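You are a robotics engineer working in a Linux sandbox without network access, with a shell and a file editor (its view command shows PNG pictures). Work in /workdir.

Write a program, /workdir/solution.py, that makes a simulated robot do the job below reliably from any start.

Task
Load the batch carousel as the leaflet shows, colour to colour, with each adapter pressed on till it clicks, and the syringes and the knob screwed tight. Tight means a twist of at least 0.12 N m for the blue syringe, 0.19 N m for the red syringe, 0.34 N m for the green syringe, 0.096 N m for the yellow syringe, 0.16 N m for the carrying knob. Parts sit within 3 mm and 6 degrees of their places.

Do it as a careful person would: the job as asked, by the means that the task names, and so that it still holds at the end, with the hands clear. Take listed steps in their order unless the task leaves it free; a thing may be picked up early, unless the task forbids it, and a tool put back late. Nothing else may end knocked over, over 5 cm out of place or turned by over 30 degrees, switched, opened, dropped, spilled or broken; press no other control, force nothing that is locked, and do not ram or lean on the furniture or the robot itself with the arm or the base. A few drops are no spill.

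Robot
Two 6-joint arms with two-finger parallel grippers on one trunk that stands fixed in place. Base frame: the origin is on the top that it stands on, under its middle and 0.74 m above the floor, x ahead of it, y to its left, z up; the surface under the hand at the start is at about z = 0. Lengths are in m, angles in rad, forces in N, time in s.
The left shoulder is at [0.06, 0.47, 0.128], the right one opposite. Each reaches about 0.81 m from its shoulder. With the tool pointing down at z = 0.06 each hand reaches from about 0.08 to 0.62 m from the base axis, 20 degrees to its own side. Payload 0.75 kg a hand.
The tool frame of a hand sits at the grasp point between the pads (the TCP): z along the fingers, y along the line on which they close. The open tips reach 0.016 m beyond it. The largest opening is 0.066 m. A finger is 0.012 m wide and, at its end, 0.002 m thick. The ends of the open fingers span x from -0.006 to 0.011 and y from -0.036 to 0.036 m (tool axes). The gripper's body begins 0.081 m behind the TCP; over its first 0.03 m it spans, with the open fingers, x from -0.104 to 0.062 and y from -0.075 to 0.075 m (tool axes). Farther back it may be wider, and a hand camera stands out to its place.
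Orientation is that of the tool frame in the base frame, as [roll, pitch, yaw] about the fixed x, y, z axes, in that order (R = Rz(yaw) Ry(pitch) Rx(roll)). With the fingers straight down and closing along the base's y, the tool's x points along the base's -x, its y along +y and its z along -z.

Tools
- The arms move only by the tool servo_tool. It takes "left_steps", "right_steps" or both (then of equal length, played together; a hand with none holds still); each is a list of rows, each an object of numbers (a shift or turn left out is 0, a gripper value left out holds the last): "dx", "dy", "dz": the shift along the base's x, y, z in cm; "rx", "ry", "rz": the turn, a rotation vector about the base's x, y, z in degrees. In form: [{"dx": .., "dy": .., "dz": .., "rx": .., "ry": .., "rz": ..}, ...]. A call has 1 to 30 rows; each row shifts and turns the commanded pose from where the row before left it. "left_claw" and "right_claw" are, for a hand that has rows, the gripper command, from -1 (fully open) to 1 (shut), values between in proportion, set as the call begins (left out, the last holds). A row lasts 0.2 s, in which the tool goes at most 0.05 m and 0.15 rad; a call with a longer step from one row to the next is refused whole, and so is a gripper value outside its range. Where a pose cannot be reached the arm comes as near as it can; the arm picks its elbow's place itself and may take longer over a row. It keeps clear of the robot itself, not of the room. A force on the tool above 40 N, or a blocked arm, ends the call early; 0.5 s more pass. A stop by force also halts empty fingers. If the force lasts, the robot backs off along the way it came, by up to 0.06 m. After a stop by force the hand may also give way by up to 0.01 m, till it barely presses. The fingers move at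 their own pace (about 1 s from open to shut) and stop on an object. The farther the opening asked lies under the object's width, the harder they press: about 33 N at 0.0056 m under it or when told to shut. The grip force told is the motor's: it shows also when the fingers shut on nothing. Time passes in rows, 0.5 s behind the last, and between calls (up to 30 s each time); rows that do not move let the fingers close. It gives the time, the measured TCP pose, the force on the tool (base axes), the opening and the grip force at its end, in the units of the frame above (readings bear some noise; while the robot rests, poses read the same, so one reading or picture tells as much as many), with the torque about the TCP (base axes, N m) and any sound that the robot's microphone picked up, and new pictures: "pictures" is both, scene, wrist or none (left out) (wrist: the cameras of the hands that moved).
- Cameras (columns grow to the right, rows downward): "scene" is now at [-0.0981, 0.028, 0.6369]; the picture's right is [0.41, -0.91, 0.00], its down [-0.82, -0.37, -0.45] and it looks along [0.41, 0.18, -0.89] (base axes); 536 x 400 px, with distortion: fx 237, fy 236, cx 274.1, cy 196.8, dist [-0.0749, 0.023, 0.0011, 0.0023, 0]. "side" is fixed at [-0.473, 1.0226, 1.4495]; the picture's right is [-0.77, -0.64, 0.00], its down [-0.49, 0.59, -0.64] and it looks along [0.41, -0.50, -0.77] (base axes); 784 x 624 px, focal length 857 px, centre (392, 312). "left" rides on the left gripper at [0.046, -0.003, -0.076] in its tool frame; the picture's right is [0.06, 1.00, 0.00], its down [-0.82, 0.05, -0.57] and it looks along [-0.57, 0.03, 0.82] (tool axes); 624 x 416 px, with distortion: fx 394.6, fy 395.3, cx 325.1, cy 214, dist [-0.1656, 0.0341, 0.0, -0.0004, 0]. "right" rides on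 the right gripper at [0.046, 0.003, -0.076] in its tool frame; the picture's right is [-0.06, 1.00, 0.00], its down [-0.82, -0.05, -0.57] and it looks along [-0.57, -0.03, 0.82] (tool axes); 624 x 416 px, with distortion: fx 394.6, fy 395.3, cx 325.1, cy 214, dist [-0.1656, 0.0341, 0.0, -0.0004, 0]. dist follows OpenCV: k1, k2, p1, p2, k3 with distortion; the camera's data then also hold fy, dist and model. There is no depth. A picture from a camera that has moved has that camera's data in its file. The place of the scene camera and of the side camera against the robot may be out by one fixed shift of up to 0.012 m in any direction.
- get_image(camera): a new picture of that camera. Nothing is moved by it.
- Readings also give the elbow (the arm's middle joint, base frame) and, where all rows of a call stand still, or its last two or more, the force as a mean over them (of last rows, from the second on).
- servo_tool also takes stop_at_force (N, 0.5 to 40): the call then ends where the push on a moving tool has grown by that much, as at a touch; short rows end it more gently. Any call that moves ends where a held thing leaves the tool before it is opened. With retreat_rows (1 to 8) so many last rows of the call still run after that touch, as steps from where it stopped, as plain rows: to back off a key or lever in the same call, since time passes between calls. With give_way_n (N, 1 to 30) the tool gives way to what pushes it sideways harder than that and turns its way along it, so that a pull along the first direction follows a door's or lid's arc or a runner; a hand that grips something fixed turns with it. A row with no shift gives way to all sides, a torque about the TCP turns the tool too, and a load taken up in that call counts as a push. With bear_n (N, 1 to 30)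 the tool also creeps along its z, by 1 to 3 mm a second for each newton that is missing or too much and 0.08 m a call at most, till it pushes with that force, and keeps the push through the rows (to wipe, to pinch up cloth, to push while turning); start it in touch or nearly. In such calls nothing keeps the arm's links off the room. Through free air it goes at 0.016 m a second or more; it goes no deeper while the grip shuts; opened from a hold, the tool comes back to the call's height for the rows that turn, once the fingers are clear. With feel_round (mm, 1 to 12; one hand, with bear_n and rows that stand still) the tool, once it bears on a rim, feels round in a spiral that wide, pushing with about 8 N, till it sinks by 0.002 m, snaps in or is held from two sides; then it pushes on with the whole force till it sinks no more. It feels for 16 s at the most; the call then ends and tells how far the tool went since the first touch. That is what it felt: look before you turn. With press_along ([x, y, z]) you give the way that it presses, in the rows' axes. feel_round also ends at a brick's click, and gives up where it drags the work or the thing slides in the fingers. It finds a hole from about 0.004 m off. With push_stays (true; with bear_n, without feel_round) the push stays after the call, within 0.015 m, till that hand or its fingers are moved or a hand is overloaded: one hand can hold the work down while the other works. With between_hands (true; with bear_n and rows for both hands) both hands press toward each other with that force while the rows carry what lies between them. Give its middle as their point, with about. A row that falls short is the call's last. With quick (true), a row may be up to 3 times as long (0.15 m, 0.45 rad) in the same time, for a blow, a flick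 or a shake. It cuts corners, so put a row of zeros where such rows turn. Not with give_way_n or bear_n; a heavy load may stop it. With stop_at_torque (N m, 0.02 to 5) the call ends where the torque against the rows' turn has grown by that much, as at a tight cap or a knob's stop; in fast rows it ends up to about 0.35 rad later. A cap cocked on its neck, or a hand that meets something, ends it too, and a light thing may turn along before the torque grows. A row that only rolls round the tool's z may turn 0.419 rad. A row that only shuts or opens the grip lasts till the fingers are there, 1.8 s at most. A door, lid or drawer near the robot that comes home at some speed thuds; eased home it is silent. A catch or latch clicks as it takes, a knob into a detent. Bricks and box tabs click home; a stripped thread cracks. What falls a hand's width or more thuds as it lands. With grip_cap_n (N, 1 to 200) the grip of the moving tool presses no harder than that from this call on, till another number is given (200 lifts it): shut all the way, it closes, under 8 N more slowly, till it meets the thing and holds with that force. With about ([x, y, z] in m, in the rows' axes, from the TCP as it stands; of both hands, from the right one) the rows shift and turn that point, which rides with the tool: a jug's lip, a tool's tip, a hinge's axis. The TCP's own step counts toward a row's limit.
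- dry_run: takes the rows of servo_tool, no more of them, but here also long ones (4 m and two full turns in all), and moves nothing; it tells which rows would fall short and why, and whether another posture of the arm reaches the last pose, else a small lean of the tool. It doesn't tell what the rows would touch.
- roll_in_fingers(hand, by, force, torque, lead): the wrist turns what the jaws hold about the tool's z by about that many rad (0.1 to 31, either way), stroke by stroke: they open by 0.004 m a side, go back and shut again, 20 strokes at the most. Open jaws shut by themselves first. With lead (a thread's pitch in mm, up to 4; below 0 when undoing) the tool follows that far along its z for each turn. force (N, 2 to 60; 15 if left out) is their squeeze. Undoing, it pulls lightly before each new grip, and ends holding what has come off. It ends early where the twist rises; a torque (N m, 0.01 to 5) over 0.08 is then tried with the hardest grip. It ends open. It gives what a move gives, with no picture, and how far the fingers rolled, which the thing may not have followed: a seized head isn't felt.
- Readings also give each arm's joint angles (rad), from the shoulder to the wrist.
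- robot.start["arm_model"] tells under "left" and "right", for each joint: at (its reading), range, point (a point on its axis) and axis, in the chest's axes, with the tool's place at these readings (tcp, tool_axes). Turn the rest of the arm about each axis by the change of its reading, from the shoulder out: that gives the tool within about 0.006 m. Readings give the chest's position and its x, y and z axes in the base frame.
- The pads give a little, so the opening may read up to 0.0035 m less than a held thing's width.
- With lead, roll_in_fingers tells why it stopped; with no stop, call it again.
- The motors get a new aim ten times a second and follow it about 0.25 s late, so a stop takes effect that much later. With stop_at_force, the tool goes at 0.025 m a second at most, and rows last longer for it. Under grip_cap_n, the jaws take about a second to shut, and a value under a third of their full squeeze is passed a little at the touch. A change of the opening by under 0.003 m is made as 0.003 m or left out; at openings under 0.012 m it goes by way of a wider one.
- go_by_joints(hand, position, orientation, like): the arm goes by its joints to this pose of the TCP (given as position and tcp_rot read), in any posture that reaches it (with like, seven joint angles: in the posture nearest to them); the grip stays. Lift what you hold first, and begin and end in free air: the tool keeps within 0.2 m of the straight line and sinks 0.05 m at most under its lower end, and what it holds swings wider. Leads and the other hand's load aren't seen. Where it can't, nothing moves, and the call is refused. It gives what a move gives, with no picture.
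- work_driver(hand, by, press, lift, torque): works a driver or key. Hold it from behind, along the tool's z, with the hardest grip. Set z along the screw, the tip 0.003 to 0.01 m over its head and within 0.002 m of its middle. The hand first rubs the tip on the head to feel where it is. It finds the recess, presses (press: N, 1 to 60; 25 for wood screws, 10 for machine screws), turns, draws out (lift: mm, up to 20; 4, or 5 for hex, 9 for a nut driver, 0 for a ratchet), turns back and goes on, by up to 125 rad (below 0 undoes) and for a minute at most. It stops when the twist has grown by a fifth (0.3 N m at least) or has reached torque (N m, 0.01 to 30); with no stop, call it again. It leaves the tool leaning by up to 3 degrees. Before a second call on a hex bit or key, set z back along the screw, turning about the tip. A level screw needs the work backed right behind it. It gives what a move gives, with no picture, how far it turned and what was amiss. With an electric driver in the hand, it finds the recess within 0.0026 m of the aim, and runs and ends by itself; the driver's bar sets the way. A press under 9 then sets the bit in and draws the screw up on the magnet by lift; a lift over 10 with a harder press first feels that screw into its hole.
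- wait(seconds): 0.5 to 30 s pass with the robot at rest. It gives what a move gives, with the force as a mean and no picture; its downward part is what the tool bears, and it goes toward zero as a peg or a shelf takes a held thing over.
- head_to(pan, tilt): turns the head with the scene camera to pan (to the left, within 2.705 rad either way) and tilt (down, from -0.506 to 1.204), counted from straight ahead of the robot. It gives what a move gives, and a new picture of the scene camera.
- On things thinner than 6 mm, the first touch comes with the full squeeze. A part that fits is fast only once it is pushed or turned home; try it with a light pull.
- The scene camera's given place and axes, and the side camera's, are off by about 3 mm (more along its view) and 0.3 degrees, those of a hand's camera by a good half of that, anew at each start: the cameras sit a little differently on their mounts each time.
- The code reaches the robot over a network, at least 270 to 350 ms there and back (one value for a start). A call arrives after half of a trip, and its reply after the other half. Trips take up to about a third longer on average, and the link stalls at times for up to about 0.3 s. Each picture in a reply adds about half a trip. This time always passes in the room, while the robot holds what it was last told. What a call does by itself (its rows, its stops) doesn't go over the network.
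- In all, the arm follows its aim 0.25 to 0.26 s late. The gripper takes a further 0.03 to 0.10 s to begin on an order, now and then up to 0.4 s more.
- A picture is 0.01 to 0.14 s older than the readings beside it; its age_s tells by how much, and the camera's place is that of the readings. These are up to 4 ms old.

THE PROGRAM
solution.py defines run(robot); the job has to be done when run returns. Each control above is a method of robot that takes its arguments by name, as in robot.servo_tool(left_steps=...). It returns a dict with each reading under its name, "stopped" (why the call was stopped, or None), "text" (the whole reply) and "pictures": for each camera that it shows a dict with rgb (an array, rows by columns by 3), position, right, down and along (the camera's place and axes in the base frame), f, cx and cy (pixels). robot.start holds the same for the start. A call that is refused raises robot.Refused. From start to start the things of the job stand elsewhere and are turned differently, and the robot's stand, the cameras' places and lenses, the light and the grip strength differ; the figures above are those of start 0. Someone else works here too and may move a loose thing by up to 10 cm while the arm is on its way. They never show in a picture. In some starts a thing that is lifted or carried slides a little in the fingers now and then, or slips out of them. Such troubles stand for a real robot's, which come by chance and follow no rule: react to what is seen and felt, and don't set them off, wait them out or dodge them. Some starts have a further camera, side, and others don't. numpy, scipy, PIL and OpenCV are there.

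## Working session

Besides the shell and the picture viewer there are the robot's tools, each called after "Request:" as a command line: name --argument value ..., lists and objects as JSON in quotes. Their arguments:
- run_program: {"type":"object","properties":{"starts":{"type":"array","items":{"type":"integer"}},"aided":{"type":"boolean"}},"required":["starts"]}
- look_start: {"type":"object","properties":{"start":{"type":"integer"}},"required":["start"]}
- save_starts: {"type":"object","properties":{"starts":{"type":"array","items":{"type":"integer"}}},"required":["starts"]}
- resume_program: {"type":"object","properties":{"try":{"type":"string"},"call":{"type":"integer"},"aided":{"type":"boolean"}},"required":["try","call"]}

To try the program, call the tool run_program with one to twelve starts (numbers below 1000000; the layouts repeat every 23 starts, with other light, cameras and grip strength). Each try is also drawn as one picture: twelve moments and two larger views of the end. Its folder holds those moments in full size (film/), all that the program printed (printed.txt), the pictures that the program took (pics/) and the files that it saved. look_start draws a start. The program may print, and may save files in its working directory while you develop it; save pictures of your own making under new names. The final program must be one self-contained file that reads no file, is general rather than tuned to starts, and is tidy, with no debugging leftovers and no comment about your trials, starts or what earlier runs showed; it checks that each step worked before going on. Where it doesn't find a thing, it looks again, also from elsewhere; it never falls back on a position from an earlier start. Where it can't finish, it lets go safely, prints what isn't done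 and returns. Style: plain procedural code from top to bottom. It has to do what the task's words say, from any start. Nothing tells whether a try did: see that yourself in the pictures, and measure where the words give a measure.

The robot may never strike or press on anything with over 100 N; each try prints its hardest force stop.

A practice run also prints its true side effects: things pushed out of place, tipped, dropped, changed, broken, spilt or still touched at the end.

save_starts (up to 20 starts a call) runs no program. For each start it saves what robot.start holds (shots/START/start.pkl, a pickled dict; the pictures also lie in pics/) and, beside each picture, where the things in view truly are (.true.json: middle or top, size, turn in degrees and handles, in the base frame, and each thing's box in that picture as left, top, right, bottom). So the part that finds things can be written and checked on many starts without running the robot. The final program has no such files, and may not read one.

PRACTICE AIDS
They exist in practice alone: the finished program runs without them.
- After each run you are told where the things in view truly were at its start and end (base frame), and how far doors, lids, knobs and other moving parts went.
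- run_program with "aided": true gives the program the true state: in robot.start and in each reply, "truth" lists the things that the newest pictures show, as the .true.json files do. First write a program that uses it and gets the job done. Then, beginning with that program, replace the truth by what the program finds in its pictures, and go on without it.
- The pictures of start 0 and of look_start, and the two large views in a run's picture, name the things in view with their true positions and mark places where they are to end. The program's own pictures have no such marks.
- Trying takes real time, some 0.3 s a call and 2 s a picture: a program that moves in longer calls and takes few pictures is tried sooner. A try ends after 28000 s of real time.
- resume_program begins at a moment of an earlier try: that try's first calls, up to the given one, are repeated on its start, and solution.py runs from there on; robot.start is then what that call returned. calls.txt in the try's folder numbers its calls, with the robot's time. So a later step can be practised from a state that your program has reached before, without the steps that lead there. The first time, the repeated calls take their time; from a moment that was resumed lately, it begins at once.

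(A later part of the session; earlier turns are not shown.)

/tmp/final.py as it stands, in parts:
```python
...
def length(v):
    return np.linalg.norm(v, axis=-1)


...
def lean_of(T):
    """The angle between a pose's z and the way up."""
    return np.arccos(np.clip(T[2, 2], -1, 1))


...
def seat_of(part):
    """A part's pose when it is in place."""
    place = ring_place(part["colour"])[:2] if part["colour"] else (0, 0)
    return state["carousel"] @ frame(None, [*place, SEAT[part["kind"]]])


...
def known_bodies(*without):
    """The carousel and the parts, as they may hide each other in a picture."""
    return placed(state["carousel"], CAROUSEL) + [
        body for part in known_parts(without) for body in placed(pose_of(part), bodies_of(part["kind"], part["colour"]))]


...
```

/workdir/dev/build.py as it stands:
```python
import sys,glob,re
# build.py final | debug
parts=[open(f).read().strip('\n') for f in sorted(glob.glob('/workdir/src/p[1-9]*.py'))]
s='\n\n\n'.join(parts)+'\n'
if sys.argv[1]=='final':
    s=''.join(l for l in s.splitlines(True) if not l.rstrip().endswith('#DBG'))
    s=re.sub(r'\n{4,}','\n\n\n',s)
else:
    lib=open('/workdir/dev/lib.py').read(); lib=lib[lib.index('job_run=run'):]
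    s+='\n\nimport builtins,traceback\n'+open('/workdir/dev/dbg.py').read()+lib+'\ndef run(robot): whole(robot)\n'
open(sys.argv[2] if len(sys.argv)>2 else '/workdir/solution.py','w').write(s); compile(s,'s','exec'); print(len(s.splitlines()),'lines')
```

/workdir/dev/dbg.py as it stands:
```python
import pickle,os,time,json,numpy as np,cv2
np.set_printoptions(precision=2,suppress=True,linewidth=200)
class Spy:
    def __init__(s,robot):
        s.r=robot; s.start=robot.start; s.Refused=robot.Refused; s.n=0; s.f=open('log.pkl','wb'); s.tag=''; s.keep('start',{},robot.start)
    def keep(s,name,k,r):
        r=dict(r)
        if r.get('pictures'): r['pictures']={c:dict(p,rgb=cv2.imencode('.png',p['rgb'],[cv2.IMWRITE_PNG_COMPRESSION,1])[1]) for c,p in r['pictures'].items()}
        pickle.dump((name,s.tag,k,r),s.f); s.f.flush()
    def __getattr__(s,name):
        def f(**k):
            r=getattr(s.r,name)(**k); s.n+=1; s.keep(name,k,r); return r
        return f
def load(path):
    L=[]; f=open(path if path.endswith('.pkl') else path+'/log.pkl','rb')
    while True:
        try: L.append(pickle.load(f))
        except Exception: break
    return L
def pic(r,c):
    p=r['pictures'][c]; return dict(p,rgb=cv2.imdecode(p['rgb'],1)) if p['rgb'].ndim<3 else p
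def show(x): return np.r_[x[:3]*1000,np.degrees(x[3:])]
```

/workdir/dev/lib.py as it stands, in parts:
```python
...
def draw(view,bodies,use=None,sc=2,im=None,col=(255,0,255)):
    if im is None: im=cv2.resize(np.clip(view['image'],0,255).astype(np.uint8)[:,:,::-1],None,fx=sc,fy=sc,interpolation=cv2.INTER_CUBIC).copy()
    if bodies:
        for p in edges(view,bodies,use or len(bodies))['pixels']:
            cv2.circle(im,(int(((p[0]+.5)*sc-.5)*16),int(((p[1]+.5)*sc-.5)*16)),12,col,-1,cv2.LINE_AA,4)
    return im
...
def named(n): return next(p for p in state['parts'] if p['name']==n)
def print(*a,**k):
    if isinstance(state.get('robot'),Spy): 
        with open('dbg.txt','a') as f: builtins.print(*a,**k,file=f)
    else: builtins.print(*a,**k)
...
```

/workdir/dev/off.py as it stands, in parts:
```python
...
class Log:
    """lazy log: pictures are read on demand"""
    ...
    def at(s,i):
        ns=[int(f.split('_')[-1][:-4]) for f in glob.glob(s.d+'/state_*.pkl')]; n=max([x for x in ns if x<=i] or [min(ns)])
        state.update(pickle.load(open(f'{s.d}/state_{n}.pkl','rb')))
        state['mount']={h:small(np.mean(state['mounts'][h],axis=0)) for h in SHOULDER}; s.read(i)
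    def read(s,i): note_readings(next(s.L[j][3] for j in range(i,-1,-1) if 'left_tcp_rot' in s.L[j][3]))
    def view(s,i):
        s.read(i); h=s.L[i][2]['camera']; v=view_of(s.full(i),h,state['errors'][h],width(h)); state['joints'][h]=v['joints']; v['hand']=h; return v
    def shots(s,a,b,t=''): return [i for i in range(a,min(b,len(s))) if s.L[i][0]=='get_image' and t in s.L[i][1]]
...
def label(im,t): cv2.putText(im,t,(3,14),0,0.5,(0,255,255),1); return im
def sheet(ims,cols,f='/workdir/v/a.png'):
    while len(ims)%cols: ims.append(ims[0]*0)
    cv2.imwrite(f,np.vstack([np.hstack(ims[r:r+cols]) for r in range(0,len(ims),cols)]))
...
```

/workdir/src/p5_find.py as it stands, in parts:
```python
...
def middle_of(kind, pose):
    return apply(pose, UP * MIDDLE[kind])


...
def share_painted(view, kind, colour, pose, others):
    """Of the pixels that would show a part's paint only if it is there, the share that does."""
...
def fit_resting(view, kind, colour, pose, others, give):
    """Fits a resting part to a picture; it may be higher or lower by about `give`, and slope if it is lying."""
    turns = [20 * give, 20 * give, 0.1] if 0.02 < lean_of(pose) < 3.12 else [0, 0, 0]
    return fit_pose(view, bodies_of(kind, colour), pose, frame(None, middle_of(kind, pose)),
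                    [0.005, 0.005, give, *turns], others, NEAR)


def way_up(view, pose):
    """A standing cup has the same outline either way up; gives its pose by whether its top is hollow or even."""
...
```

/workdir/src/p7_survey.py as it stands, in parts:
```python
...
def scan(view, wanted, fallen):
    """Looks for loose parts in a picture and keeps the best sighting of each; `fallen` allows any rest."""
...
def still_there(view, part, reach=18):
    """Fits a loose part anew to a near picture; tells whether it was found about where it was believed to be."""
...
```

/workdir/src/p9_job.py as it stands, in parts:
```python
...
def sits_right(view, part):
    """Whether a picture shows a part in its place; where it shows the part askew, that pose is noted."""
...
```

```bash
cd /workdir/dev; cat > v27.py <<'EOF'
from off import *
L=Log('039_start121'); ims=[]
for i in L.shots(795,816):
    L.at(i); v=L.view(i); ims.append(label(draw(v,[],sc=1),f'{i} {L[i][1]} {v["hand"]}'))
sheet(ims,3)
EOF
python3 v27.py; cd ../runs; grep -h "air" 03[789]_*/dbg.txt | awk '{print $(NF-1)}' | sort -n | awk '{a[NR]=$1} END{print NR, a[1],a[2],a[3],a[4],a[5],a[6],a[int(NR*0.02)],a[int(NR*0.1)],a[int(NR/2)]}'
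```

```text
744 0.25 0.33 0.36 0.37 0.38 0.38 0.41 0.47 0.58
```

View /workdir/v/a.png

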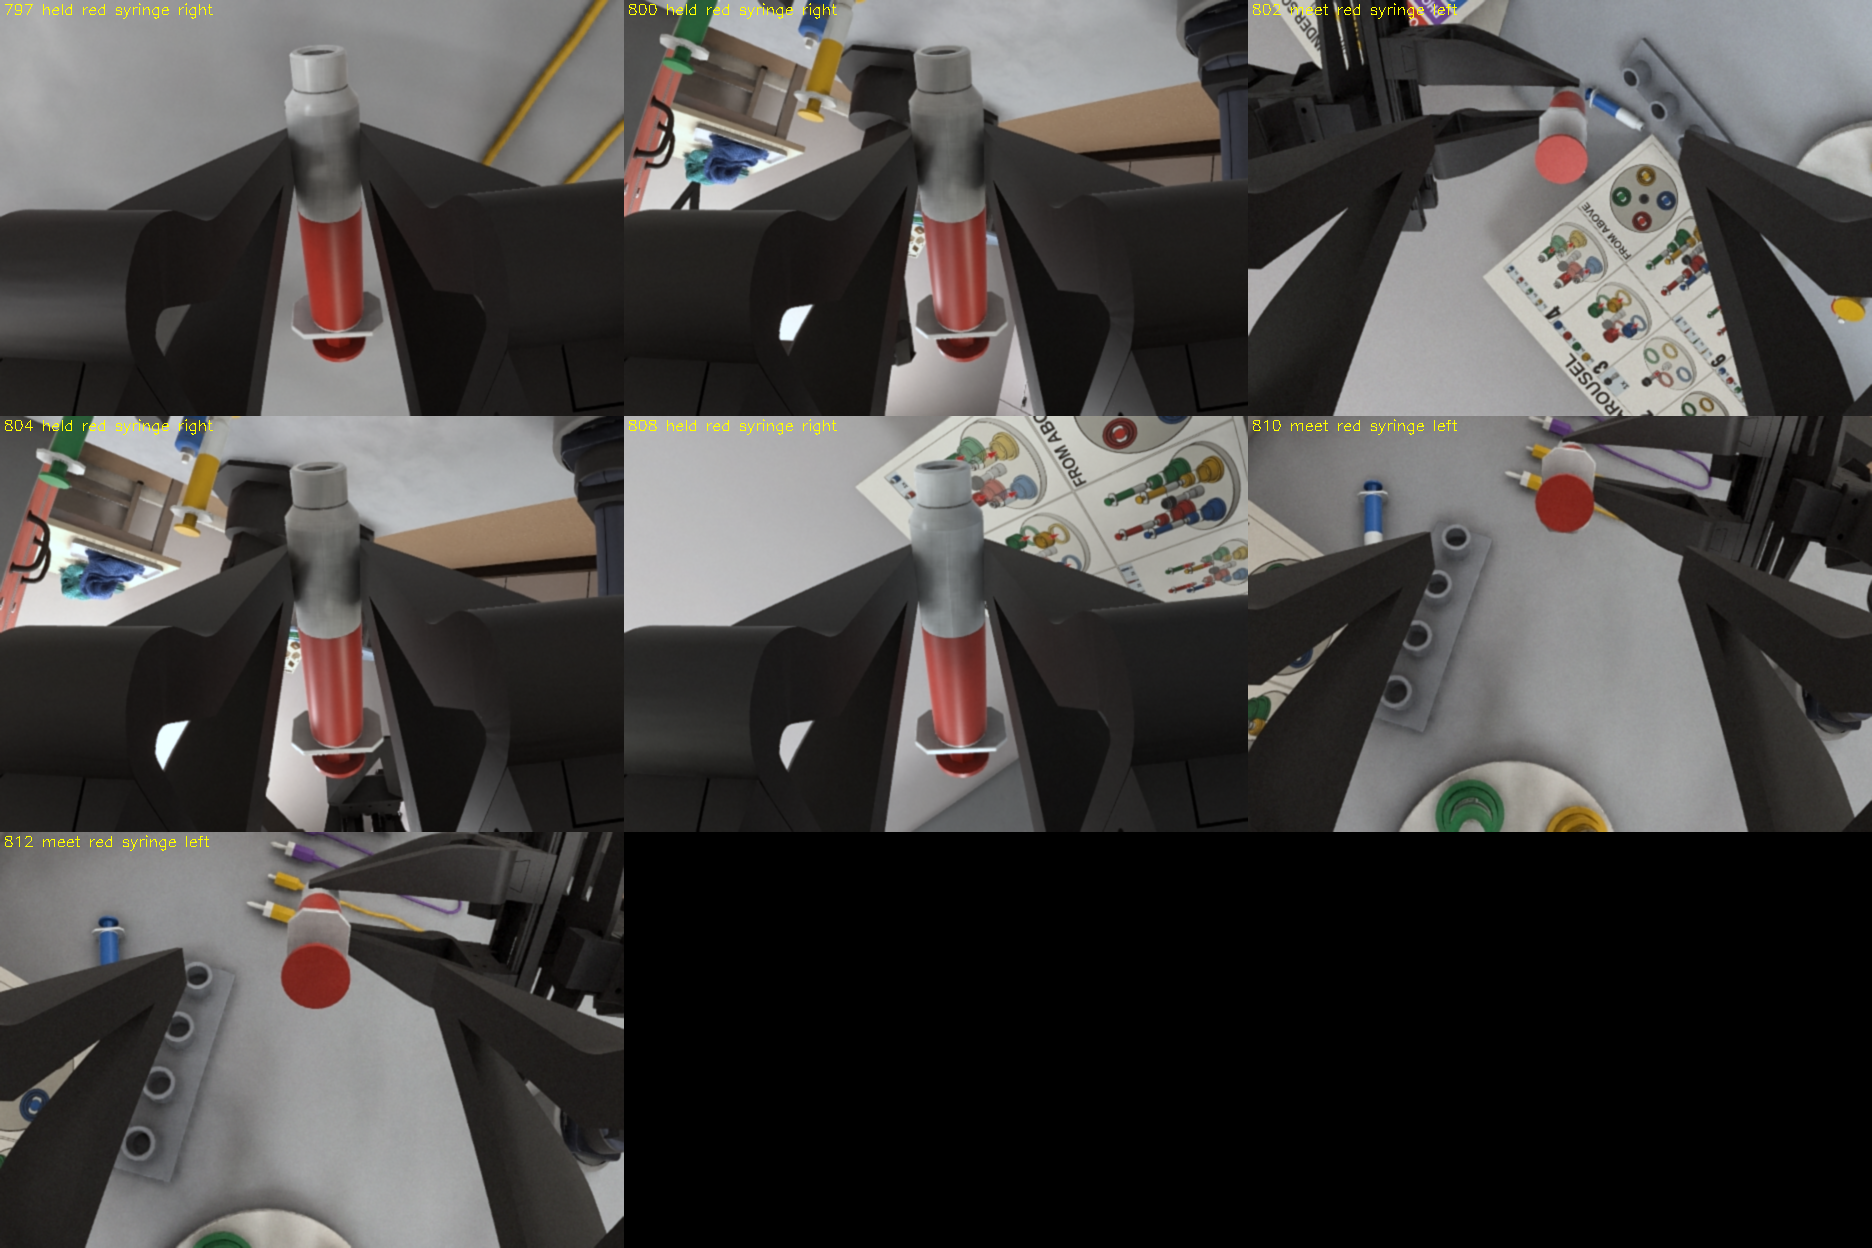

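```bash
cd /workdir/dev; grep -n "green cup" ../runs/039_start133/dbg.txt | sed -n 1,22p | cut -c1-150; cat > v28.py <<'EOF'
from off import *
L=Log('039_start133')
for i in L.shots(225,400):
    print(i,L[i][1],L[i][2]['camera'],end='; ')
EOF
python3 v28.py; ls ../runs/039_start133/before.pkl ../runs/039_start124/before.pkl ../runs/039_start125/before.pkl
```

```text
39:green cup 223 596
40:   see green cup [-0.1 -0.2 -1. ] 11.9 0.0 0.99 139
42:   see green cup [ 1.5 -2.8 -0. ] 11.9 0.0 0.0 190
43:the green cup has moved
84:green cup 306 756
86:   seated green cup [0. 0. 0. 0. 0. 0.] 0.0 0.0 0 0.89
87:   found green cup [376. 139.  31.] 0.0 0
89:   see green cup [2.4 7.4 0.1] 31.1 0.0 0.58 55
91:   see green cup [-0.9  1.8  0.3] 31.4 0.0 0.63 75
93:the left hand did not get hold of the green cup
94:green cup 321 785
96:   seated green cup [0. 0. 0. 0. 0. 0.] 0.0 0.0 0 0.0
98:   seated green cup [-0.5 -0.7 -0.3  0.  -0.   0. ] 0.0 0.0 0 0.0
100:   seated green cup [-0.6  0.5 -0.3 -0.  -0.   0. ] 0.0 0.0 0 0.0
101:the green cup is not seen in its place
102:   see green cup [ 3.1 -3.3 -0. ] 31.3 0.0 0.3 23
105:   seated green cup [0. 0. 0. 0. 0. 0.] 0.0 0.0 0 0.0
107:   seated green cup [-1.4 -1.6 -1.2  0.1 -0.1 -0. ] 0.0 0.0 0 0.0
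109:   seated green cup [-1.5  1.4 -1.1 -0.1 -0.1  0. ] 0.0 0.0 0 0.0
111:   seated green cup [0. 0. 0. 0. 0. 0.] 0.0 0.0 0 0.01
113:   seated green cup [ 0.4  0.3 -0.2 -0.   0.   0. ] 0.0 0.0 0 0.0
115:   seated green cup [-0.2  1.3 -0.7 -0.1 -0.  -0. ] 0.0 0.0 0 0.0
225 over green cup left; 229 near green cup left; 234 over red cup left; 239 near red cup left; 243 held red cup left; 246 held red cup left; 251 held red cup left; 255 seated red cup left; 258 over yellow cup left; 263 near yellow cup left; 267 held yellow cup left; 270 held yellow cup left; 277 held yellow cup left; 281 seated yellow cup left; 283 over blue cup left; 288 near blue cup left; 293 held blue cup left; 296 held blue cup left; 302 held blue cup left; 306 seated blue cup left; 308 look left; 311 over green cup left; 316 near green cup left; 324 look left; 326 look left; 328 look left; 330 over green cup left; 333 look left; 335 look left; 337 look left; 339 look left; 341 look left; 343 look left; 345 look left; 347 everywhere left; 349 everywhere left; 351 everywhere left; 353 everywhere left; 355 everywhere left; 357 everywhere left; 359 over green cup left; 365 near green cup left; 371 held green cup left; 381 over green cup left; 387 near green cup left; 391 held green cup left; ls: cannot access '../runs/039_start133/before.pkl': No such file or directory
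ls: cannot access '../runs/039_start124/before.pkl': No such file or directory
ls: cannot access '../runs/039_start125/before.pkl': No such file or directory
```

```bash
cd /workdir/dev; cat > v28.py <<'EOF'
from off import *
L=Log('039_start133')
L.at(308); p=named('green cup'); v=L.view(308)
print('308 share',share_painted(v,'cup','green',seat_of(p),known_bodies(p)), sits_right(v,p))
L.at(353); p=named('green cup'); p.update(pose=None,merit=0,seated=False)
for i in (347,349,351,353,355,357):
    v=L.view(i); scan(v,[p],True); print(i,None if p['pose'] is None else (middle_of('cup',p['pose']).round(3),np.degrees(lean_of(p['pose'])).round(),round(p['merit'],2)))
for i in (359,365):
    v=L.view(i); print(still_there(v,p), p['pose'][:3,3].round(4), np.degrees(lean_of(p['pose'])))
# regression: all near cups stay upright
n=bad=0
for d in sorted(glob.glob('/workdir/runs/03[789]_start*'))[::2]:
    L=Log(d)
    for i in L.shots(60,520,' cup'):
        t=L[i][1]
        if not t.startswith(('over','near')): continue
        L.at(i); v=L.view(i); p=named(t[5:])
        if p['pose'] is None or p['seated'] or p['hand'] or p['pose'][2,2]<0.99: continue
        pose,q,c=fit_resting(v,'cup',p['colour'],p['pose'],[],0.001); pose,q,c=fit_resting(v,'cup',p['colour'],pose,[],0.001)
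        if q>0.5:
            w=way_up(v,pose); n+=1
            if w[2,2]<0.99 or length(w[:3,3]-pose[:3,3])>1e-4: bad+=1; print(d,i,w[:3,3],pose[:3,3])
print(n,bad)
EOF
python3 v28.py
```

```text
   carousel [ 0.4 -0.9  0. ] [0.85] 239
   seated green cup [ 0.  0.  0.  0.  0. -0.] 0.0 0.0 0 0.0
308 share 0.0 False
347 None
349 None
351 None
353 None
355 None
357 (array([0.43, 0.46, 0.01]), np.float64(180.0), np.float64(0.82))
   see green cup [-1.  -0.4  0.9] 11.9 180.0 1.0 119
True [0.43 0.46 0.  ] 0.0
   see green cup [ 0.4  0.2 -0.9] 13.0 0.0 0.72 200
True [ 0.43  0.46 -0.  ] 0.0
144 0
```

```bash
cd /workdir; python3 dev/build.py final /tmp/final.py; python3 dev/names.py /tmp/final.py | grep -v shadows; python3 dev/build.py debug; python3 -c "
import ast;ast.parse(open('/workdir/solution.py').read())"; wc -l solution.py /tmp/final.py; grep -h "troubles" runs/03[789]_*/printed.txt | sed 's/.*troubles//' | tr ',' '\n' | sed -E "s/[]['\"]//g; s/^ *[0-9]+ //; s/(red|green|blue|yellow) //" | cut -c1-60 | sort | uniq -c | sort -rn | head -30
```

```text
2040 lines
unused set()
long lines 0
2163 lines
  2163 solution.py
  2040 /tmp/final.py
  4203 total
     17  
     16 the vial is not seen in its place
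      9 the vial could not be gripped as needed
      9 the left hand does not get to where it should be
      7 the vial could not be approached
      7 the cup could not be gripped as needed
      5 the syringes thread did not catch
      3 the knob has slid in the fingers
      2 the syringe has slid in the fingers
      2 the syringe has moved
      2 the right arm was stopped: stopped in row 7 (right hand): th
      1 the vial has moved
      1 the right hand does not see the knob in the left hand
      1 the right hand did not get hold of the syringe
      1 the right arm was stopped: stopped in row 9 (right hand): th
      1 the left hand does not see the syringe in the right hand
      1 the left hand did not get hold of the cup
      1 the left arm was stopped: stopped in row 6 (left hand): the 
      1 the left arm was stopped: stopped in row 5 (left hand): the 
      1 the cup is not seen in its place
      1 the cup has moved
      1 the cup did not go home
      1 the carousel is not where it stood
      1 the adapter has moved
      1 no clear way for the left arm
      1 )
      1 
```

Request:
run_program --starts '[138,139,141,143,145,146,150,151,152,154,157,159]'

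```text
start 138: the program ran to its end; ended at 2315 s after 1044 calls; force stops 0; side effects: none; picture: runs/040_start138/film.png
truly, at the start (base frame, m): batch carousel middle [0.281, 0.2, 0.024], turned -86.0 degrees; blue vial cup middle [0.13, 0.257, 0.012], turned 11.0 degrees; blue vial middle [0.273, 0.368, 0.029], turned 28.0 degrees; red vial cup middle [0.29, 0.434, 0.012], turned 121.0 degrees; red vial middle [0.117, 0.338, 0.029], turned 58.0 degrees; green vial cup middle [0.365, 0.427, 0.012], turned -92.0 degrees; green vial middle [0.429, 0.188, 0.029], turned -177.0 degrees; yellow vial cup middle [0.201, 0.383, 0.012], turned 151.0 degrees; yellow vial middle [0.428, 0.457, 0.029], turned 85.0 degrees; blue vial adapter middle [0.361, 0.017, 0.015], turned 75.0 degrees; blue syringe middle [0.121, 0.017, 0.009], turned 30.0 degrees; red vial adapter middle [0.443, 0.135, 0.015], turned 169.0 degrees; red syringe middle [0.256, -0.144, 0.009], turned 76.0 degrees; green vial adapter middle [0.284, 0.026, 0.015], turned -8.0 degrees; green syringe middle [0.216, 0.005, 0.009], turned -6.0 degrees; yellow vial adapter middle [0.103, 0.181, 0.015], turned 83.0 degrees
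truly, at the end (base frame, m): batch carousel middle [0.281, 0.2, 0.024], turned -86.0 degrees; blue vial cup middle [0.231, 0.244, 0.03], turned 55.0 degrees; blue vial middle [0.232, 0.243, 0.052], turned -161.0 degrees; red vial cup middle [0.325, 0.25, 0.03], turned -20.0 degrees; red vial middle [0.325, 0.251, 0.052], turned 165.0 degrees; green vial cup middle [0.331, 0.157, 0.03], turned 66.0 degrees; green vial middle [0.331, 0.157, 0.052], turned 75.0 degrees; yellow vial cup middle [0.238, 0.149, 0.03], turned -147.0 degrees; yellow vial middle [0.238, 0.149, 0.052], turned 45.0 degrees; blue vial adapter middle [0.232, 0.243, 0.085], turned -82.0 degrees; blue syringe middle [0.231, 0.244, 0.142], turned 129.0 degrees; red vial adapter middle [0.325, 0.251, 0.085], turned -60.0 degrees; red syringe middle [0.325, 0.25, 0.142], turned 61.0 degrees; green vial adapter middle [0.331, 0.157, 0.085], turned -88.0 degrees; green syringe middle [0.33, 0.157, 0.142], turned 175.0 degrees; yellow vial adapter middle [0.238, 0.149, 0.085], turned 118.0 degrees
left over [] cpu 156 MB 201 troubles []

start 139: the program ran to its end; ended at 2255 s after 983 calls; force stops 0; side effects: none; picture: runs/040_start139/film.png
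truly, at the start (base frame, m): batch carousel middle [0.326, 0.23, 0.024], turned -92.0 degrees; blue vial cup middle [0.379, 0.42, 0.012], turned -120.0 degrees; blue vial middle [0.487, 0.518, 0.029], turned -133.0 degrees; red vial cup middle [0.351, 0.503, 0.012], turned -33.0 degrees; red vial middle [0.491, 0.417, 0.029], turned 173.0 degrees; green vial cup middle [0.235, 0.518, 0.012], turned -13.0 degrees; green vial middle [0.478, 0.315, 0.029], turned -23.0 degrees; yellow vial cup middle [0.268, 0.405, 0.012], turned 152.0 degrees; yellow vial middle [0.138, 0.281, 0.029], turned 42.0 degrees; blue vial adapter middle [0.221, 0.072, 0.015], turned -53.0 degrees; blue syringe middle [0.353, 0.027, 0.009], turned 60.0 degrees; red vial adapter middle [0.253, 0.02, 0.015], turned -3.0 degrees; red syringe middle [0.375, 0.08, 0.009], turned 87.0 degrees; green vial adapter middle [0.158, 0.151, 0.015], turned 143.0 degrees; green syringe middle [0.448, -0.006, 0.017], turned 176.0 degrees; yellow vial adapter middle [0.122, 0.0, 0.015], turned 148.0 degrees
truly, at the end (base frame, m): batch carousel middle [0.326, 0.23, 0.024], turned -92.0 degrees; blue vial cup middle [0.282, 0.279, 0.03], turned 150.0 degrees; blue vial middle [0.282, 0.278, 0.052], turned 81.0 degrees; red vial cup middle [0.376, 0.275, 0.03], turned 173.0 degrees; red vial middle [0.376, 0.275, 0.052], turned 138.0 degrees; green vial cup middle [0.372, 0.182, 0.03], turned 72.0 degrees; green vial middle [0.372, 0.182, 0.052], turned 37.0 degrees; yellow vial cup middle [0.279, 0.184, 0.03], turned -148.0 degrees; yellow vial middle [0.279, 0.185, 0.052], turned 45.0 degrees; blue vial adapter middle [0.282, 0.278, 0.085], turned 161.0 degrees; blue syringe middle [0.281, 0.279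, 0.142], turned -39.0 degrees; red vial adapter middle [0.376, 0.275, 0.085], turned 45.0 degrees; red syringe middle [0.375, 0.275, 0.142], turned -124.0 degrees; green vial adapter middle [0.372, 0.182, 0.085], turned -85.0 degrees; green syringe middle [0.371, 0.182, 0.142], turned 96.0 degrees; yellow vial adapter middle [0.279, 0.185, 0.085], turned 166.0 degrees
left over [] cpu 152 MB 182 troubles ['286 the blue cup has moved']

start 141: the program ran to its end; ended at 2476 s after 1054 calls; force stops 0; side effects: none; picture: runs/040_start141/film.png
truly, at the start (base frame, m): batch carousel middle [0.386, 0.284, 0.024], turned 172.0 degrees; blue vial cup middle [0.393, 0.543, 0.012], turned 26.0 degrees; blue vial middle [0.199, 0.425, 0.029], turned 95.0 degrees; red vial cup middle [0.216, 0.255, 0.012], turned 173.0 degrees; red vial middle [0.13, 0.287, 0.029], turned 147.0 degrees; green vial cup middle [0.588, 0.53, 0.012], turned -178.0 degrees; green vial middle [0.352, 0.47, 0.029], turned -65.0 degrees; yellow vial cup middle [0.25, 0.494, 0.012], turned -121.0 degrees; yellow vial middle [0.475, 0.466, 0.029], turned -61.0 degrees; blue vial adapter middle [0.315, 0.092, 0.015], turned 18.0 degrees; blue syringe middle [0.394, -0.06, 0.009], turned 41.0 degrees; red vial adapter middle [0.371, -0.117, 0.015], turned -95.0 degrees; red syringe middle [0.335, -0.031, 0.009], turned -177.0 degrees; green vial adapter middle [0.263, 0.041, 0.015], turned -158.0 degrees; green syringe middle [0.234, -0.073, 0.009], turned 44.0 degrees; yellow vial adapter middle [0.082, 0.069, 0.015], turned 138.0 degrees
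truly, at the end (base frame, m): batch carousel middle [0.386, 0.284, 0.024], turned 173.0 degrees; blue vial cup middle [0.438, 0.324, 0.03], turned -37.0 degrees; blue vial middle [0.438, 0.324, 0.052], turned 78.0 degrees; red vial cup middle [0.426, 0.233, 0.03], turned -40.0 degrees; red vial middle [0.426, 0.232, 0.052], turned 108.0 degrees; green vial cup middle [0.334, 0.243, 0.03], turned -164.0 degrees; green vial middle [0.334, 0.242, 0.052], turned -144.0 degrees; yellow vial cup middle [0.345, 0.336, 0.03], turned -174.0 degrees; yellow vial middle [0.345, 0.336, 0.052], turned 76.0 degrees; blue vial adapter middle [0.437, 0.324, 0.085], turned 35.0 degrees; blue syringe middle [0.437, 0.324, 0.142], turned -122.0 degrees; red vial adapter middle [0.426, 0.232, 0.085], turned 155.0 degrees; red syringe middle [0.426, 0.233, 0.142], turned -85.0 degrees; green vial adapter middle [0.334, 0.242, 0.085], turned -178.0 degrees; green syringe middle [0.333, 0.243, 0.142], turned 31.0 degrees; yellow vial adapter middle [0.345, 0.336, 0.085], turned 20.0 degrees
left over [] cpu 155 MB 183 troubles ['268 the green cup has moved']

start 143: the program ran to its end; ended at 2528 s after 1071 calls; force stops 0; side effects: none; picture: runs/040_start143/film.png
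truly, at the start (base frame, m): batch carousel middle [0.34, 0.19, 0.024], turned -90.0 degrees; blue vial cup middle [0.145, 0.209, 0.012], turned -176.0 degrees; blue vial middle [0.504, 0.335, 0.029], turned -79.0 degrees; red vial cup middle [0.346, 0.335, 0.012], turned 13.0 degrees; red vial middle [0.482, 0.17, 0.029], turned 180.0 degrees; green vial cup middle [0.422, 0.482, 0.012], turned -172.0 degrees; green vial middle [0.43, 0.352, 0.029], turned 33.0 degrees; yellow vial cup middle [0.303, 0.447, 0.012], turned 95.0 degrees; yellow vial middle [0.265, 0.375, 0.029], turned -48.0 degrees; blue vial adapter middle [0.543, -0.058, 0.015], turned -56.0 degrees; blue syringe middle [0.543, -0.207, 0.009], turned -52.0 degrees; red vial adapter middle [0.135, 0.053, 0.015], turned -177.0 degrees; red syringe middle [0.337, -0.081, 0.009], turned -87.0 degrees; green vial adapter middle [0.292, -0.023, 0.015], turned -100.0 degrees; green syringe middle [0.257, 0.052, 0.009], turned -81.0 degrees; yellow vial adapter middle [0.408, -0.079, 0.015], turned 50.0 degrees
truly, at the end (base frame, m): batch carousel middle [0.341, 0.19, 0.024], turned -91.0 degrees; blue vial cup middle [0.294, 0.236, 0.03], turned -159.0 degrees; blue vial middle [0.295, 0.236, 0.052], turned 121.0 degrees; red vial cup middle [0.388, 0.235, 0.03], turned -99.0 degrees; red vial middle [0.388, 0.234, 0.052], turned -175.0 degrees; green vial cup middle [0.386, 0.142, 0.03], turned 27.0 degrees; green vial middle [0.386, 0.141, 0.052], turned -173.0 degrees; yellow vial cup middle [0.293, 0.143, 0.03], turned 146.0 degrees; yellow vial middle [0.294, 0.143, 0.052], turned -36.0 degrees; blue vial adapter middle [0.295, 0.236, 0.085], turned -96.0 degrees; blue syringe middle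 [0.294, 0.236, 0.142], turned 139.0 degrees; red vial adapter middle [0.388, 0.234, 0.085], turned -127.0 degrees; red syringe middle [0.388, 0.235, 0.142], turned -124.0 degrees; green vial adapter middle [0.386, 0.141, 0.086], turned 14.0 degrees; green syringe middle [0.385, 0.142, 0.142], turned 97.0 degrees; yellow vial adapter middle [0.294, 0.143, 0.085], turned 71.0 degrees
left over [] cpu 150 MB 179 troubles []

start 145: the program ran to its end; ended at 2387 s after 1029 calls; force stops 0; side effects: none; picture: runs/040_start145/film.png
truly, at the start (base frame, m): batch carousel middle [0.308, 0.211, 0.024], turned -100.0 degrees; blue vial cup middle [0.485, 0.334, 0.012], turned 53.0 degrees; blue vial middle [0.423, 0.421, 0.029], turned 99.0 degrees; red vial cup middle [0.284, 0.543, 0.012], turned 110.0 degrees; red vial middle [0.464, 0.249, 0.029], turned -149.0 degrees; green vial cup middle [0.205, 0.519, 0.012], turned 120.0 degrees; green vial middle [0.483, 0.476, 0.029], turned 15.0 degrees; yellow vial cup middle [0.377, 0.495, 0.012], turned 108.0 degrees; yellow vial middle [0.222, 0.384, 0.029], turned -111.0 degrees; blue vial adapter middle [0.193, -0.081, 0.015], turned -51.0 degrees; blue syringe middle [0.456, -0.001, 0.057], turned -94.0 degrees; red vial adapter middle [0.497, -0.093, 0.015], turned -99.0 degrees; red syringe middle [0.476, 0.164, 0.009], turned -88.0 degrees; green vial adapter middle [0.566, -0.03, 0.015], turned 27.0 degrees; green syringe middle [0.415, 0.047, 0.013], turned 90.0 degrees; yellow vial adapter middle [0.411, 0.363, 0.015], turned -2.0 degrees
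truly, at the end (base frame, m): batch carousel middle [0.308, 0.211, 0.024], turned -100.0 degrees; blue vial cup middle [0.27, 0.265, 0.03], turned 12.0 degrees; blue vial middle [0.27, 0.264, 0.052], turned -110.0 degrees; red vial cup middle [0.362, 0.248, 0.03], turned -2.0 degrees; red vial middle [0.362, 0.247, 0.052], turned -169.0 degrees; green vial cup middle [0.345, 0.156, 0.03], turned -170.0 degrees; green vial middle [0.345, 0.156, 0.052], turned 67.0 degrees; yellow vial cup middle [0.254, 0.173, 0.03], turned 143.0 degrees; yellow vial middle [0.255, 0.173, 0.052], turned -142.0 degrees; blue vial adapter middle [0.27, 0.264, 0.085], turned 174.0 degrees; blue syringe middle [0.269, 0.265, 0.142], turned 138.0 degrees; red vial adapter middle [0.362, 0.247, 0.085], turned -44.0 degrees; red syringe middle [0.361, 0.248, 0.142], turned 41.0 degrees; green vial adapter middle [0.345, 0.156, 0.085], turned -160.0 degrees; green syringe middle [0.344, 0.157, 0.142], turned 91.0 degrees; yellow vial adapter middle [0.255, 0.173, 0.085], turned -48.0 degrees
left over [] cpu 154 MB 184 troubles []

start 146: the program ran to its end; ended at 2588 s after 1096 calls; force stops 0; side effects: none; picture: runs/040_start146/film.png
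truly, at the start (base frame, m): batch carousel middle [0.329, 0.228, 0.024], turned -87.0 degrees; blue vial cup middle [0.187, 0.38, 0.012], turned -72.0 degrees; blue vial middle [0.456, 0.465, 0.029], turned 57.0 degrees; red vial cup middle [0.438, 0.391, 0.012], turned -62.0 degrees; red vial middle [0.393, 0.512, 0.029], turned 173.0 degrees; green vial cup middle [0.141, 0.201, 0.012], turned -113.0 degrees; green vial middle [0.498, 0.358, 0.029], turned -96.0 degrees; yellow vial cup middle [0.244, 0.553, 0.012], turned -173.0 degrees; yellow vial middle [0.367, 0.438, 0.029], turned -67.0 degrees; blue vial adapter middle [0.303, 0.038, 0.015], turned -19.0 degrees; blue syringe middle [0.473, 0.299, 0.009], turned -13.0 degrees; red vial adapter middle [0.252, 0.085, 0.015], turned 166.0 degrees; red syringe middle [0.158, 0.097, 0.009], turned -44.0 degrees; green vial adapter middle [0.251, 0.39, 0.015], turned 22.0 degrees; green syringe middle [0.446, -0.093, 0.009], turned 60.0 degrees; yellow vial adapter middle [0.374, 0.055, 0.015], turned -145.0 degrees
truly, at the end (base frame, m): batch carousel middle [0.332, 0.228, 0.024], turned -90.0 degrees; blue vial cup middle [0.285, 0.275, 0.03], turned -87.0 degrees; blue vial middle [0.285, 0.275, 0.052], turned -152.0 degrees; red vial cup middle [0.38, 0.274, 0.03], turned -157.0 degrees; red vial middle [0.38, 0.275, 0.052], turned -177.0 degrees; green vial cup middle [0.379, 0.181, 0.03], turned 133.0 degrees; green vial middle [0.379, 0.18, 0.052], turned -82.0 degrees; yellow vial cup middle [0.285, 0.182, 0.03], turned -154.0 degrees; yellow vial middle [0.286, 0.182, 0.052], turned -103.0 degrees; blue vial adapter middle [0.285, 0.275, 0.085], turned -170.0 degrees; blue syringe middle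 [0.285, 0.275, 0.142], turned 138.0 degrees; red vial adapter middle [0.379, 0.275, 0.086], turned -169.0 degrees; red syringe middle [0.378, 0.276, 0.142], turned 52.0 degrees; green vial adapter middle [0.378, 0.18, 0.086], turned 98.0 degrees; green syringe middle [0.378, 0.181, 0.142], turned -3.0 degrees; yellow vial adapter middle [0.286, 0.182, 0.085], turned -121.0 degrees
left over [] cpu 174 MB 198 troubles ['768 the right hand did not get hold of the red syringe']

start 150: the program ran to its end; ended at 2516 s after 1115 calls; force stops 0; side effects: none; picture: runs/040_start150/film.png
truly, at the start (base frame, m): batch carousel middle [0.274, 0.194, 0.024], turned 86.0 degrees; blue vial cup middle [0.434, 0.247, 0.012], turned -87.0 degrees; blue vial middle [0.419, 0.44, 0.029], turned -79.0 degrees; red vial cup middle [0.32, 0.348, 0.012], turned 36.0 degrees; red vial middle [0.492, 0.463, 0.029], turned 150.0 degrees; green vial cup middle [0.291, 0.438, 0.012], turned 57.0 degrees; green vial middle [0.225, 0.371, 0.029], turned 46.0 degrees; yellow vial cup middle [0.098, 0.329, 0.012], turned 172.0 degrees; yellow vial middle [0.414, 0.351, 0.029], turned -174.0 degrees; blue vial adapter middle [0.187, -0.111, 0.015], turned 46.0 degrees; blue syringe middle [0.389, -0.159, 0.009], turned 54.0 degrees; red vial adapter middle [0.309, -0.027, 0.015], turned 179.0 degrees; red syringe middle [0.319, -0.152, 0.012], turned 26.0 degrees; green vial adapter middle [0.481, -0.146, 0.015], turned 23.0 degrees; green syringe middle [0.429, 0.148, 0.009], turned 71.0 degrees; yellow vial adapter middle [0.082, 0.159, 0.015], turned -96.0 degrees
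truly, at the end (base frame, m): batch carousel middle [0.274, 0.194, 0.024], turned 86.0 degrees; blue vial cup middle [0.318, 0.144, 0.03], turned 109.0 degrees; blue vial middle [0.319, 0.144, 0.052], turned 149.0 degrees; red vial cup middle [0.224, 0.15, 0.03], turned 71.0 degrees; red vial middle [0.225, 0.149, 0.052], turned 175.0 degrees; green vial cup middle [0.231, 0.244, 0.03], turned 11.0 degrees; green vial middle [0.23, 0.244, 0.052], turned -153.0 degrees; yellow vial cup middle [0.325, 0.237, 0.03], turned 122.0 degrees; yellow vial middle [0.325, 0.237, 0.052], turned 169.0 degrees; blue vial adapter middle [0.319, 0.144, 0.085], turned 9.0 degrees; blue syringe middle [0.318, 0.144, 0.142], turned -8.0 degrees; red vial adapter middle [0.225, 0.149, 0.085], turned -172.0 degrees; red syringe middle [0.225, 0.15, 0.142], turned 31.0 degrees; green vial adapter middle [0.23, 0.244, 0.085], turned -12.0 degrees; green syringe middle [0.23, 0.244, 0.142], turned -52.0 degrees; yellow vial adapter middle [0.325, 0.237, 0.085], turned -26.0 degrees
left over [] cpu 160 MB 187 troubles ['549 the right arm was stopped: stopped in row 6 (right hand): the held', '970 the right arm was stopped: stopped in row 9 (right hand): the held']

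start 151: the program ran to its end; ended at 2304 s after 994 calls; force stops 0; side effects: none; picture: runs/040_start151/film.png
truly, at the start (base frame, m): batch carousel middle [0.33, 0.213, 0.024], turned -87.0 degrees; blue vial cup middle [0.482, 0.341, 0.012], turned -156.0 degrees; blue vial middle [0.578, 0.462, 0.029], turned 29.0 degrees; red vial cup middle [0.188, 0.37, 0.012], turned 128.0 degrees; red vial middle [0.402, 0.414, 0.029], turned 151.0 degrees; green vial cup middle [0.289, 0.392, 0.012], turned 63.0 degrees; green vial middle [0.468, 0.448, 0.029], turned -32.0 degrees; yellow vial cup middle [0.306, 0.468, 0.012], turned -84.0 degrees; yellow vial middle [0.117, 0.225, 0.029], turned 151.0 degrees; blue vial adapter middle [0.237, -0.007, 0.015], turned -52.0 degrees; blue syringe middle [0.136, 0.076, 0.009], turned -84.0 degrees; red vial adapter middle [0.57, -0.138, 0.015], turned -94.0 degrees; red syringe middle [0.482, 0.179, 0.009], turned 139.0 degrees; green vial adapter middle [0.14, -0.071, 0.015], turned 17.0 degrees; green syringe middle [0.362, -0.119, 0.009], turned 144.0 degrees; yellow vial adapter middle [0.387, 0.009, 0.015], turned -51.0 degrees
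truly, at the end (base frame, m): batch carousel middle [0.328, 0.214, 0.024], turned -88.0 degrees; blue vial cup middle [0.28, 0.259, 0.03], turned 172.0 degrees; blue vial middle [0.28, 0.259, 0.052], turned -74.0 degrees; red vial cup middle [0.373, 0.262, 0.03], turned 49.0 degrees; red vial middle [0.373, 0.262, 0.052], turned 150.0 degrees; green vial cup middle [0.376, 0.169, 0.03], turned 163.0 degrees; green vial middle [0.376, 0.169, 0.052], turned 23.0 degrees; yellow vial cup middle [0.283, 0.166, 0.03], turned -26.0 degrees; yellow vial middle [0.283, 0.166, 0.052], turned 178.0 degrees; blue vial adapter middle [0.28, 0.259, 0.085], turned 175.0 degrees; blue syringe middle [0.279, 0.259, 0.142], turned -41.0 degrees; red vial adapter middle [0.373, 0.262, 0.085], turned -33.0 degrees; red syringe middle [0.372, 0.263, 0.142], turned -124.0 degrees; green vial adapter middle [0.376, 0.169, 0.085], turned 147.0 degrees; green syringe middle [0.376, 0.17, 0.142], turned 96.0 degrees; yellow vial adapter middle [0.283, 0.166, 0.085], turned -50.0 degrees
left over [] cpu 160 MB 180 troubles []

start 152: the program ran to its end; ended at 2232 s after 955 calls; force stops 0; side effects: none; picture: runs/040_start152/film.png
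truly, at the start (base frame, m): batch carousel middle [0.29, 0.19, 0.024], turned -90.0 degrees; blue vial cup middle [0.236, 0.372, 0.012], turned -4.0 degrees; blue vial middle [0.371, 0.478, 0.029], turned -131.0 degrees; red vial cup middle [0.151, 0.309, 0.012], turned -94.0 degrees; red vial middle [0.439, 0.395, 0.029], turned -117.0 degrees; green vial cup middle [0.338, 0.392, 0.012], turned -98.0 degrees; green vial middle [0.001, 0.321, 0.029], turned 17.0 degrees; yellow vial cup middle [0.226, 0.488, 0.012], turned -116.0 degrees; yellow vial middle [0.472, 0.466, 0.029], turned 80.0 degrees; blue vial adapter middle [0.429, 0.284, 0.015], turned 125.0 degrees; blue syringe middle [0.372, -0.114, 0.016], turned -102.0 degrees; red vial adapter middle [0.538, -0.171, 0.015], turned 70.0 degrees; red syringe middle [0.124, -0.151, 0.009], turned 171.0 degrees; green vial adapter middle [0.094, 0.167, 0.015], turned 84.0 degrees; green syringe middle [0.118, 0.062, 0.009], turned -116.0 degrees; yellow vial adapter middle [0.284, -0.004, 0.015], turned 50.0 degrees
truly, at the end (base frame, m): batch carousel middle [0.29, 0.19, 0.024], turned -90.0 degrees; blue vial cup middle [0.244, 0.237, 0.03], turned -33.0 degrees; blue vial middle [0.245, 0.237, 0.052], turned 131.0 degrees; red vial cup middle [0.338, 0.237, 0.03], turned -151.0 degrees; red vial middle [0.338, 0.237, 0.052], turned -100.0 degrees; green vial cup middle [0.338, 0.144, 0.03], turned 71.0 degrees; green vial middle [0.338, 0.144, 0.052], turned 3.0 degrees; yellow vial cup middle [0.244, 0.144, 0.03], turned -91.0 degrees; yellow vial middle [0.244, 0.144, 0.052], turned 97.0 degrees; blue vial adapter middle [0.244, 0.237, 0.085], turned -63.0 degrees; blue syringe middle [0.244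, 0.237, 0.142], turned 128.0 degrees; red vial adapter middle [0.338, 0.237, 0.085], turned 135.0 degrees; red syringe middle [0.338, 0.238, 0.142], turned -122.0 degrees; green vial adapter middle [0.338, 0.144, 0.085], turned 40.0 degrees; green syringe middle [0.337, 0.145, 0.142], turned 174.0 degrees; yellow vial adapter middle [0.244, 0.144, 0.085], turned 66.0 degrees
left over [] cpu 153 MB 197 troubles []

start 154: the program ran to its end; ended at 2241 s after 970 calls; force stops 0; side effects: none; picture: runs/040_start154/film.png
truly, at the start (base frame, m): batch carousel middle [0.29, 0.19, 0.024], turned -90.0 degrees; blue vial cup middle [0.439, 0.202, 0.012], turned -92.0 degrees; blue vial middle [0.092, 0.233, 0.029], turned -170.0 degrees; red vial cup middle [0.127, 0.137, 0.012], turned -51.0 degrees; red vial middle [0.467, 0.463, 0.029], turned 17.0 degrees; green vial cup middle [0.143, 0.36, 0.012], turned 33.0 degrees; green vial middle [0.365, 0.398, 0.029], turned 130.0 degrees; yellow vial cup middle [0.433, 0.273, 0.012], turned -108.0 degrees; yellow vial middle [0.309, 0.356, 0.029], turned 28.0 degrees; blue vial adapter middle [0.243, -0.134, 0.015], turned -161.0 degrees; blue syringe middle [0.423, 0.143, 0.009], turned -162.0 degrees; red vial adapter middle [0.357, -0.08, 0.015], turned -38.0 degrees; red syringe middle [0.498, -0.136, 0.009], turned 163.0 degrees; green vial adapter middle [0.181, -0.075, 0.015], turned -160.0 degrees; green syringe middle [0.39, 0.054, 0.015], turned -17.0 degrees; yellow vial adapter middle [0.326, 0.017, 0.015], turned 108.0 degrees
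truly, at the end (base frame, m): batch carousel middle [0.29, 0.191, 0.024], turned -90.0 degrees; blue vial cup middle [0.243, 0.237, 0.03], turned 180.0 degrees; blue vial middle [0.242, 0.237, 0.052], turned 62.0 degrees; red vial cup middle [0.337, 0.237, 0.03], turned -123.0 degrees; red vial middle [0.337, 0.238, 0.052], turned 6.0 degrees; green vial cup middle [0.336, 0.145, 0.03], turned -116.0 degrees; green vial middle [0.337, 0.145, 0.052], turned 0.0 degrees; yellow vial cup middle [0.244, 0.143, 0.03], turned -36.0 degrees; yellow vial middle [0.245, 0.144, 0.052], turned 28.0 degrees; blue vial adapter middle [0.242, 0.237, 0.085], turned 76.0 degrees; blue syringe middle [0.242, 0.237, 0.142], turned 127.0 degrees; red vial adapter middle [0.337, 0.238, 0.086], turned 15.0 degrees; red syringe middle [0.336, 0.239, 0.142], turned 59.0 degrees; green vial adapter middle [0.336, 0.145, 0.085], turned 130.0 degrees; green syringe middle [0.336, 0.146, 0.142], turned 172.0 degrees; yellow vial adapter middle [0.245, 0.144, 0.085], turned 125.0 degrees
left over [] cpu 166 MB 184 troubles []

start 157: the program ran to its end; ended at 2398 s after 1050 calls; force stops 0; side effects: none; picture: runs/040_start157/film.png
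truly, at the start (base frame, m): batch carousel middle [0.327, 0.212, 0.024], turned 84.0 degrees; blue vial cup middle [0.479, 0.304, 0.012], turned -103.0 degrees; blue vial middle [0.485, 0.156, 0.029], turned 116.0 degrees; red vial cup middle [0.519, 0.484, 0.012], turned 155.0 degrees; red vial middle [0.428, 0.44, 0.029], turned -164.0 degrees; green vial cup middle [0.338, 0.483, 0.012], turned 95.0 degrees; green vial middle [0.158, 0.359, 0.029], turned -41.0 degrees; yellow vial cup middle [0.222, 0.402, 0.012], turned -164.0 degrees; yellow vial middle [0.31, 0.378, 0.029], turned 140.0 degrees; blue vial adapter middle [0.582, -0.103, 0.015], turned -89.0 degrees; blue syringe middle [0.337, -0.027, 0.009], turned 124.0 degrees; red vial adapter middle [0.409, -0.149, 0.015], turned 122.0 degrees; red syringe middle [0.442, 0.021, 0.011], turned 166.0 degrees; green vial adapter middle [0.251, -0.014, 0.015], turned -118.0 degrees; green syringe middle [0.152, -0.044, 0.009], turned -2.0 degrees; yellow vial adapter middle [0.127, 0.274, 0.015], turned -15.0 degrees
truly, at the end (base frame, m): batch carousel middle [0.326, 0.216, 0.024], turned 86.0 degrees; blue vial cup middle [0.37, 0.167, 0.03], turned 4.0 degrees; blue vial middle [0.37, 0.167, 0.052], turned -147.0 degrees; red vial cup middle [0.277, 0.172, 0.03], turned 169.0 degrees; red vial middle [0.277, 0.172, 0.052], turned 132.0 degrees; green vial cup middle [0.282, 0.266, 0.03], turned 111.0 degrees; green vial middle [0.282, 0.265, 0.052], turned 147.0 degrees; yellow vial cup middle [0.376, 0.26, 0.03], turned 107.0 degrees; yellow vial middle [0.376, 0.259, 0.052], turned 138.0 degrees; blue vial adapter middle [0.37, 0.167, 0.085], turned 99.0 degrees; blue syringe middle [0.369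, 0.168, 0.142], turned 97.0 degrees; red vial adapter middle [0.277, 0.172, 0.085], turned 102.0 degrees; red syringe middle [0.277, 0.173, 0.142], turned -150.0 degrees; green vial adapter middle [0.282, 0.265, 0.085], turned 84.0 degrees; green syringe middle [0.282, 0.266, 0.142], turned -38.0 degrees; yellow vial adapter middle [0.376, 0.259, 0.085], turned 28.0 degrees
left over [] cpu 145 MB 186 troubles ['280 the red cup has moved', '779 the right hand did not get hold of the red syringe']

start 159: the program ran to its end; ended at 2355 s after 1037 calls; force stops 0; side effects: none; picture: runs/040_start159/film.png
truly, at the start (base frame, m): batch carousel middle [0.241, 0.192, 0.024], turned -86.0 degrees; blue vial cup middle [0.374, 0.484, 0.012], turned 110.0 degrees; blue vial middle [0.305, 0.424, 0.029], turned 107.0 degrees; red vial cup middle [0.431, 0.237, 0.012], turned 0.0 degrees; red vial middle [0.575, 0.463, 0.029], turned 96.0 degrees; green vial cup middle [0.231, 0.359, 0.012], turned -83.0 degrees; green vial middle [0.437, 0.449, 0.029], turned 119.0 degrees; yellow vial cup middle [0.213, 0.447, 0.012], turned -152.0 degrees; yellow vial middle [0.435, 0.338, 0.029], turned -69.0 degrees; blue vial adapter middle [0.27, -0.016, 0.015], turned -169.0 degrees; blue syringe middle [0.276, -0.122, 0.009], turned -52.0 degrees; red vial adapter middle [0.338, 0.007, 0.015], turned -38.0 degrees; red syringe middle [0.499, -0.114, 0.013], turned -94.0 degrees; green vial adapter middle [0.276, 0.04, 0.015], turned 126.0 degrees; green syringe middle [0.099, 0.035, 0.009], turned -176.0 degrees; yellow vial adapter middle [0.439, 0.119, 0.015], turned -142.0 degrees
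truly, at the end (base frame, m): batch carousel middle [0.239, 0.192, 0.024], turned -88.0 degrees; blue vial cup middle [0.19, 0.237, 0.03], turned 125.0 degrees; blue vial middle [0.19, 0.236, 0.052], turned -92.0 degrees; red vial cup middle [0.284, 0.241, 0.03], turned -97.0 degrees; red vial middle [0.284, 0.24, 0.052], turned 61.0 degrees; green vial cup middle [0.287, 0.148, 0.03], turned 110.0 degrees; green vial middle [0.287, 0.148, 0.052], turned -26.0 degrees; yellow vial cup middle [0.194, 0.143, 0.03], turned -64.0 degrees; yellow vial middle [0.195, 0.143, 0.052], turned -93.0 degrees; blue vial adapter middle [0.19, 0.236, 0.085], turned 38.0 degrees; blue syringe middle [0.19, 0.236, 0.142], turned 131.0 degrees; red vial adapter middle [0.284, 0.241, 0.085], turned 2.0 degrees; red syringe middle [0.283, 0.241, 0.142], turned 53.0 degrees; green vial adapter middle [0.287, 0.148, 0.085], turned 39.0 degrees; green syringe middle [0.286, 0.149, 0.142], turned 169.0 degrees; yellow vial adapter middle [0.195, 0.143, 0.085], turned -124.0 degrees
left over [] cpu 153 MB 210 troubles ['261 the yellow cup has moved']
```

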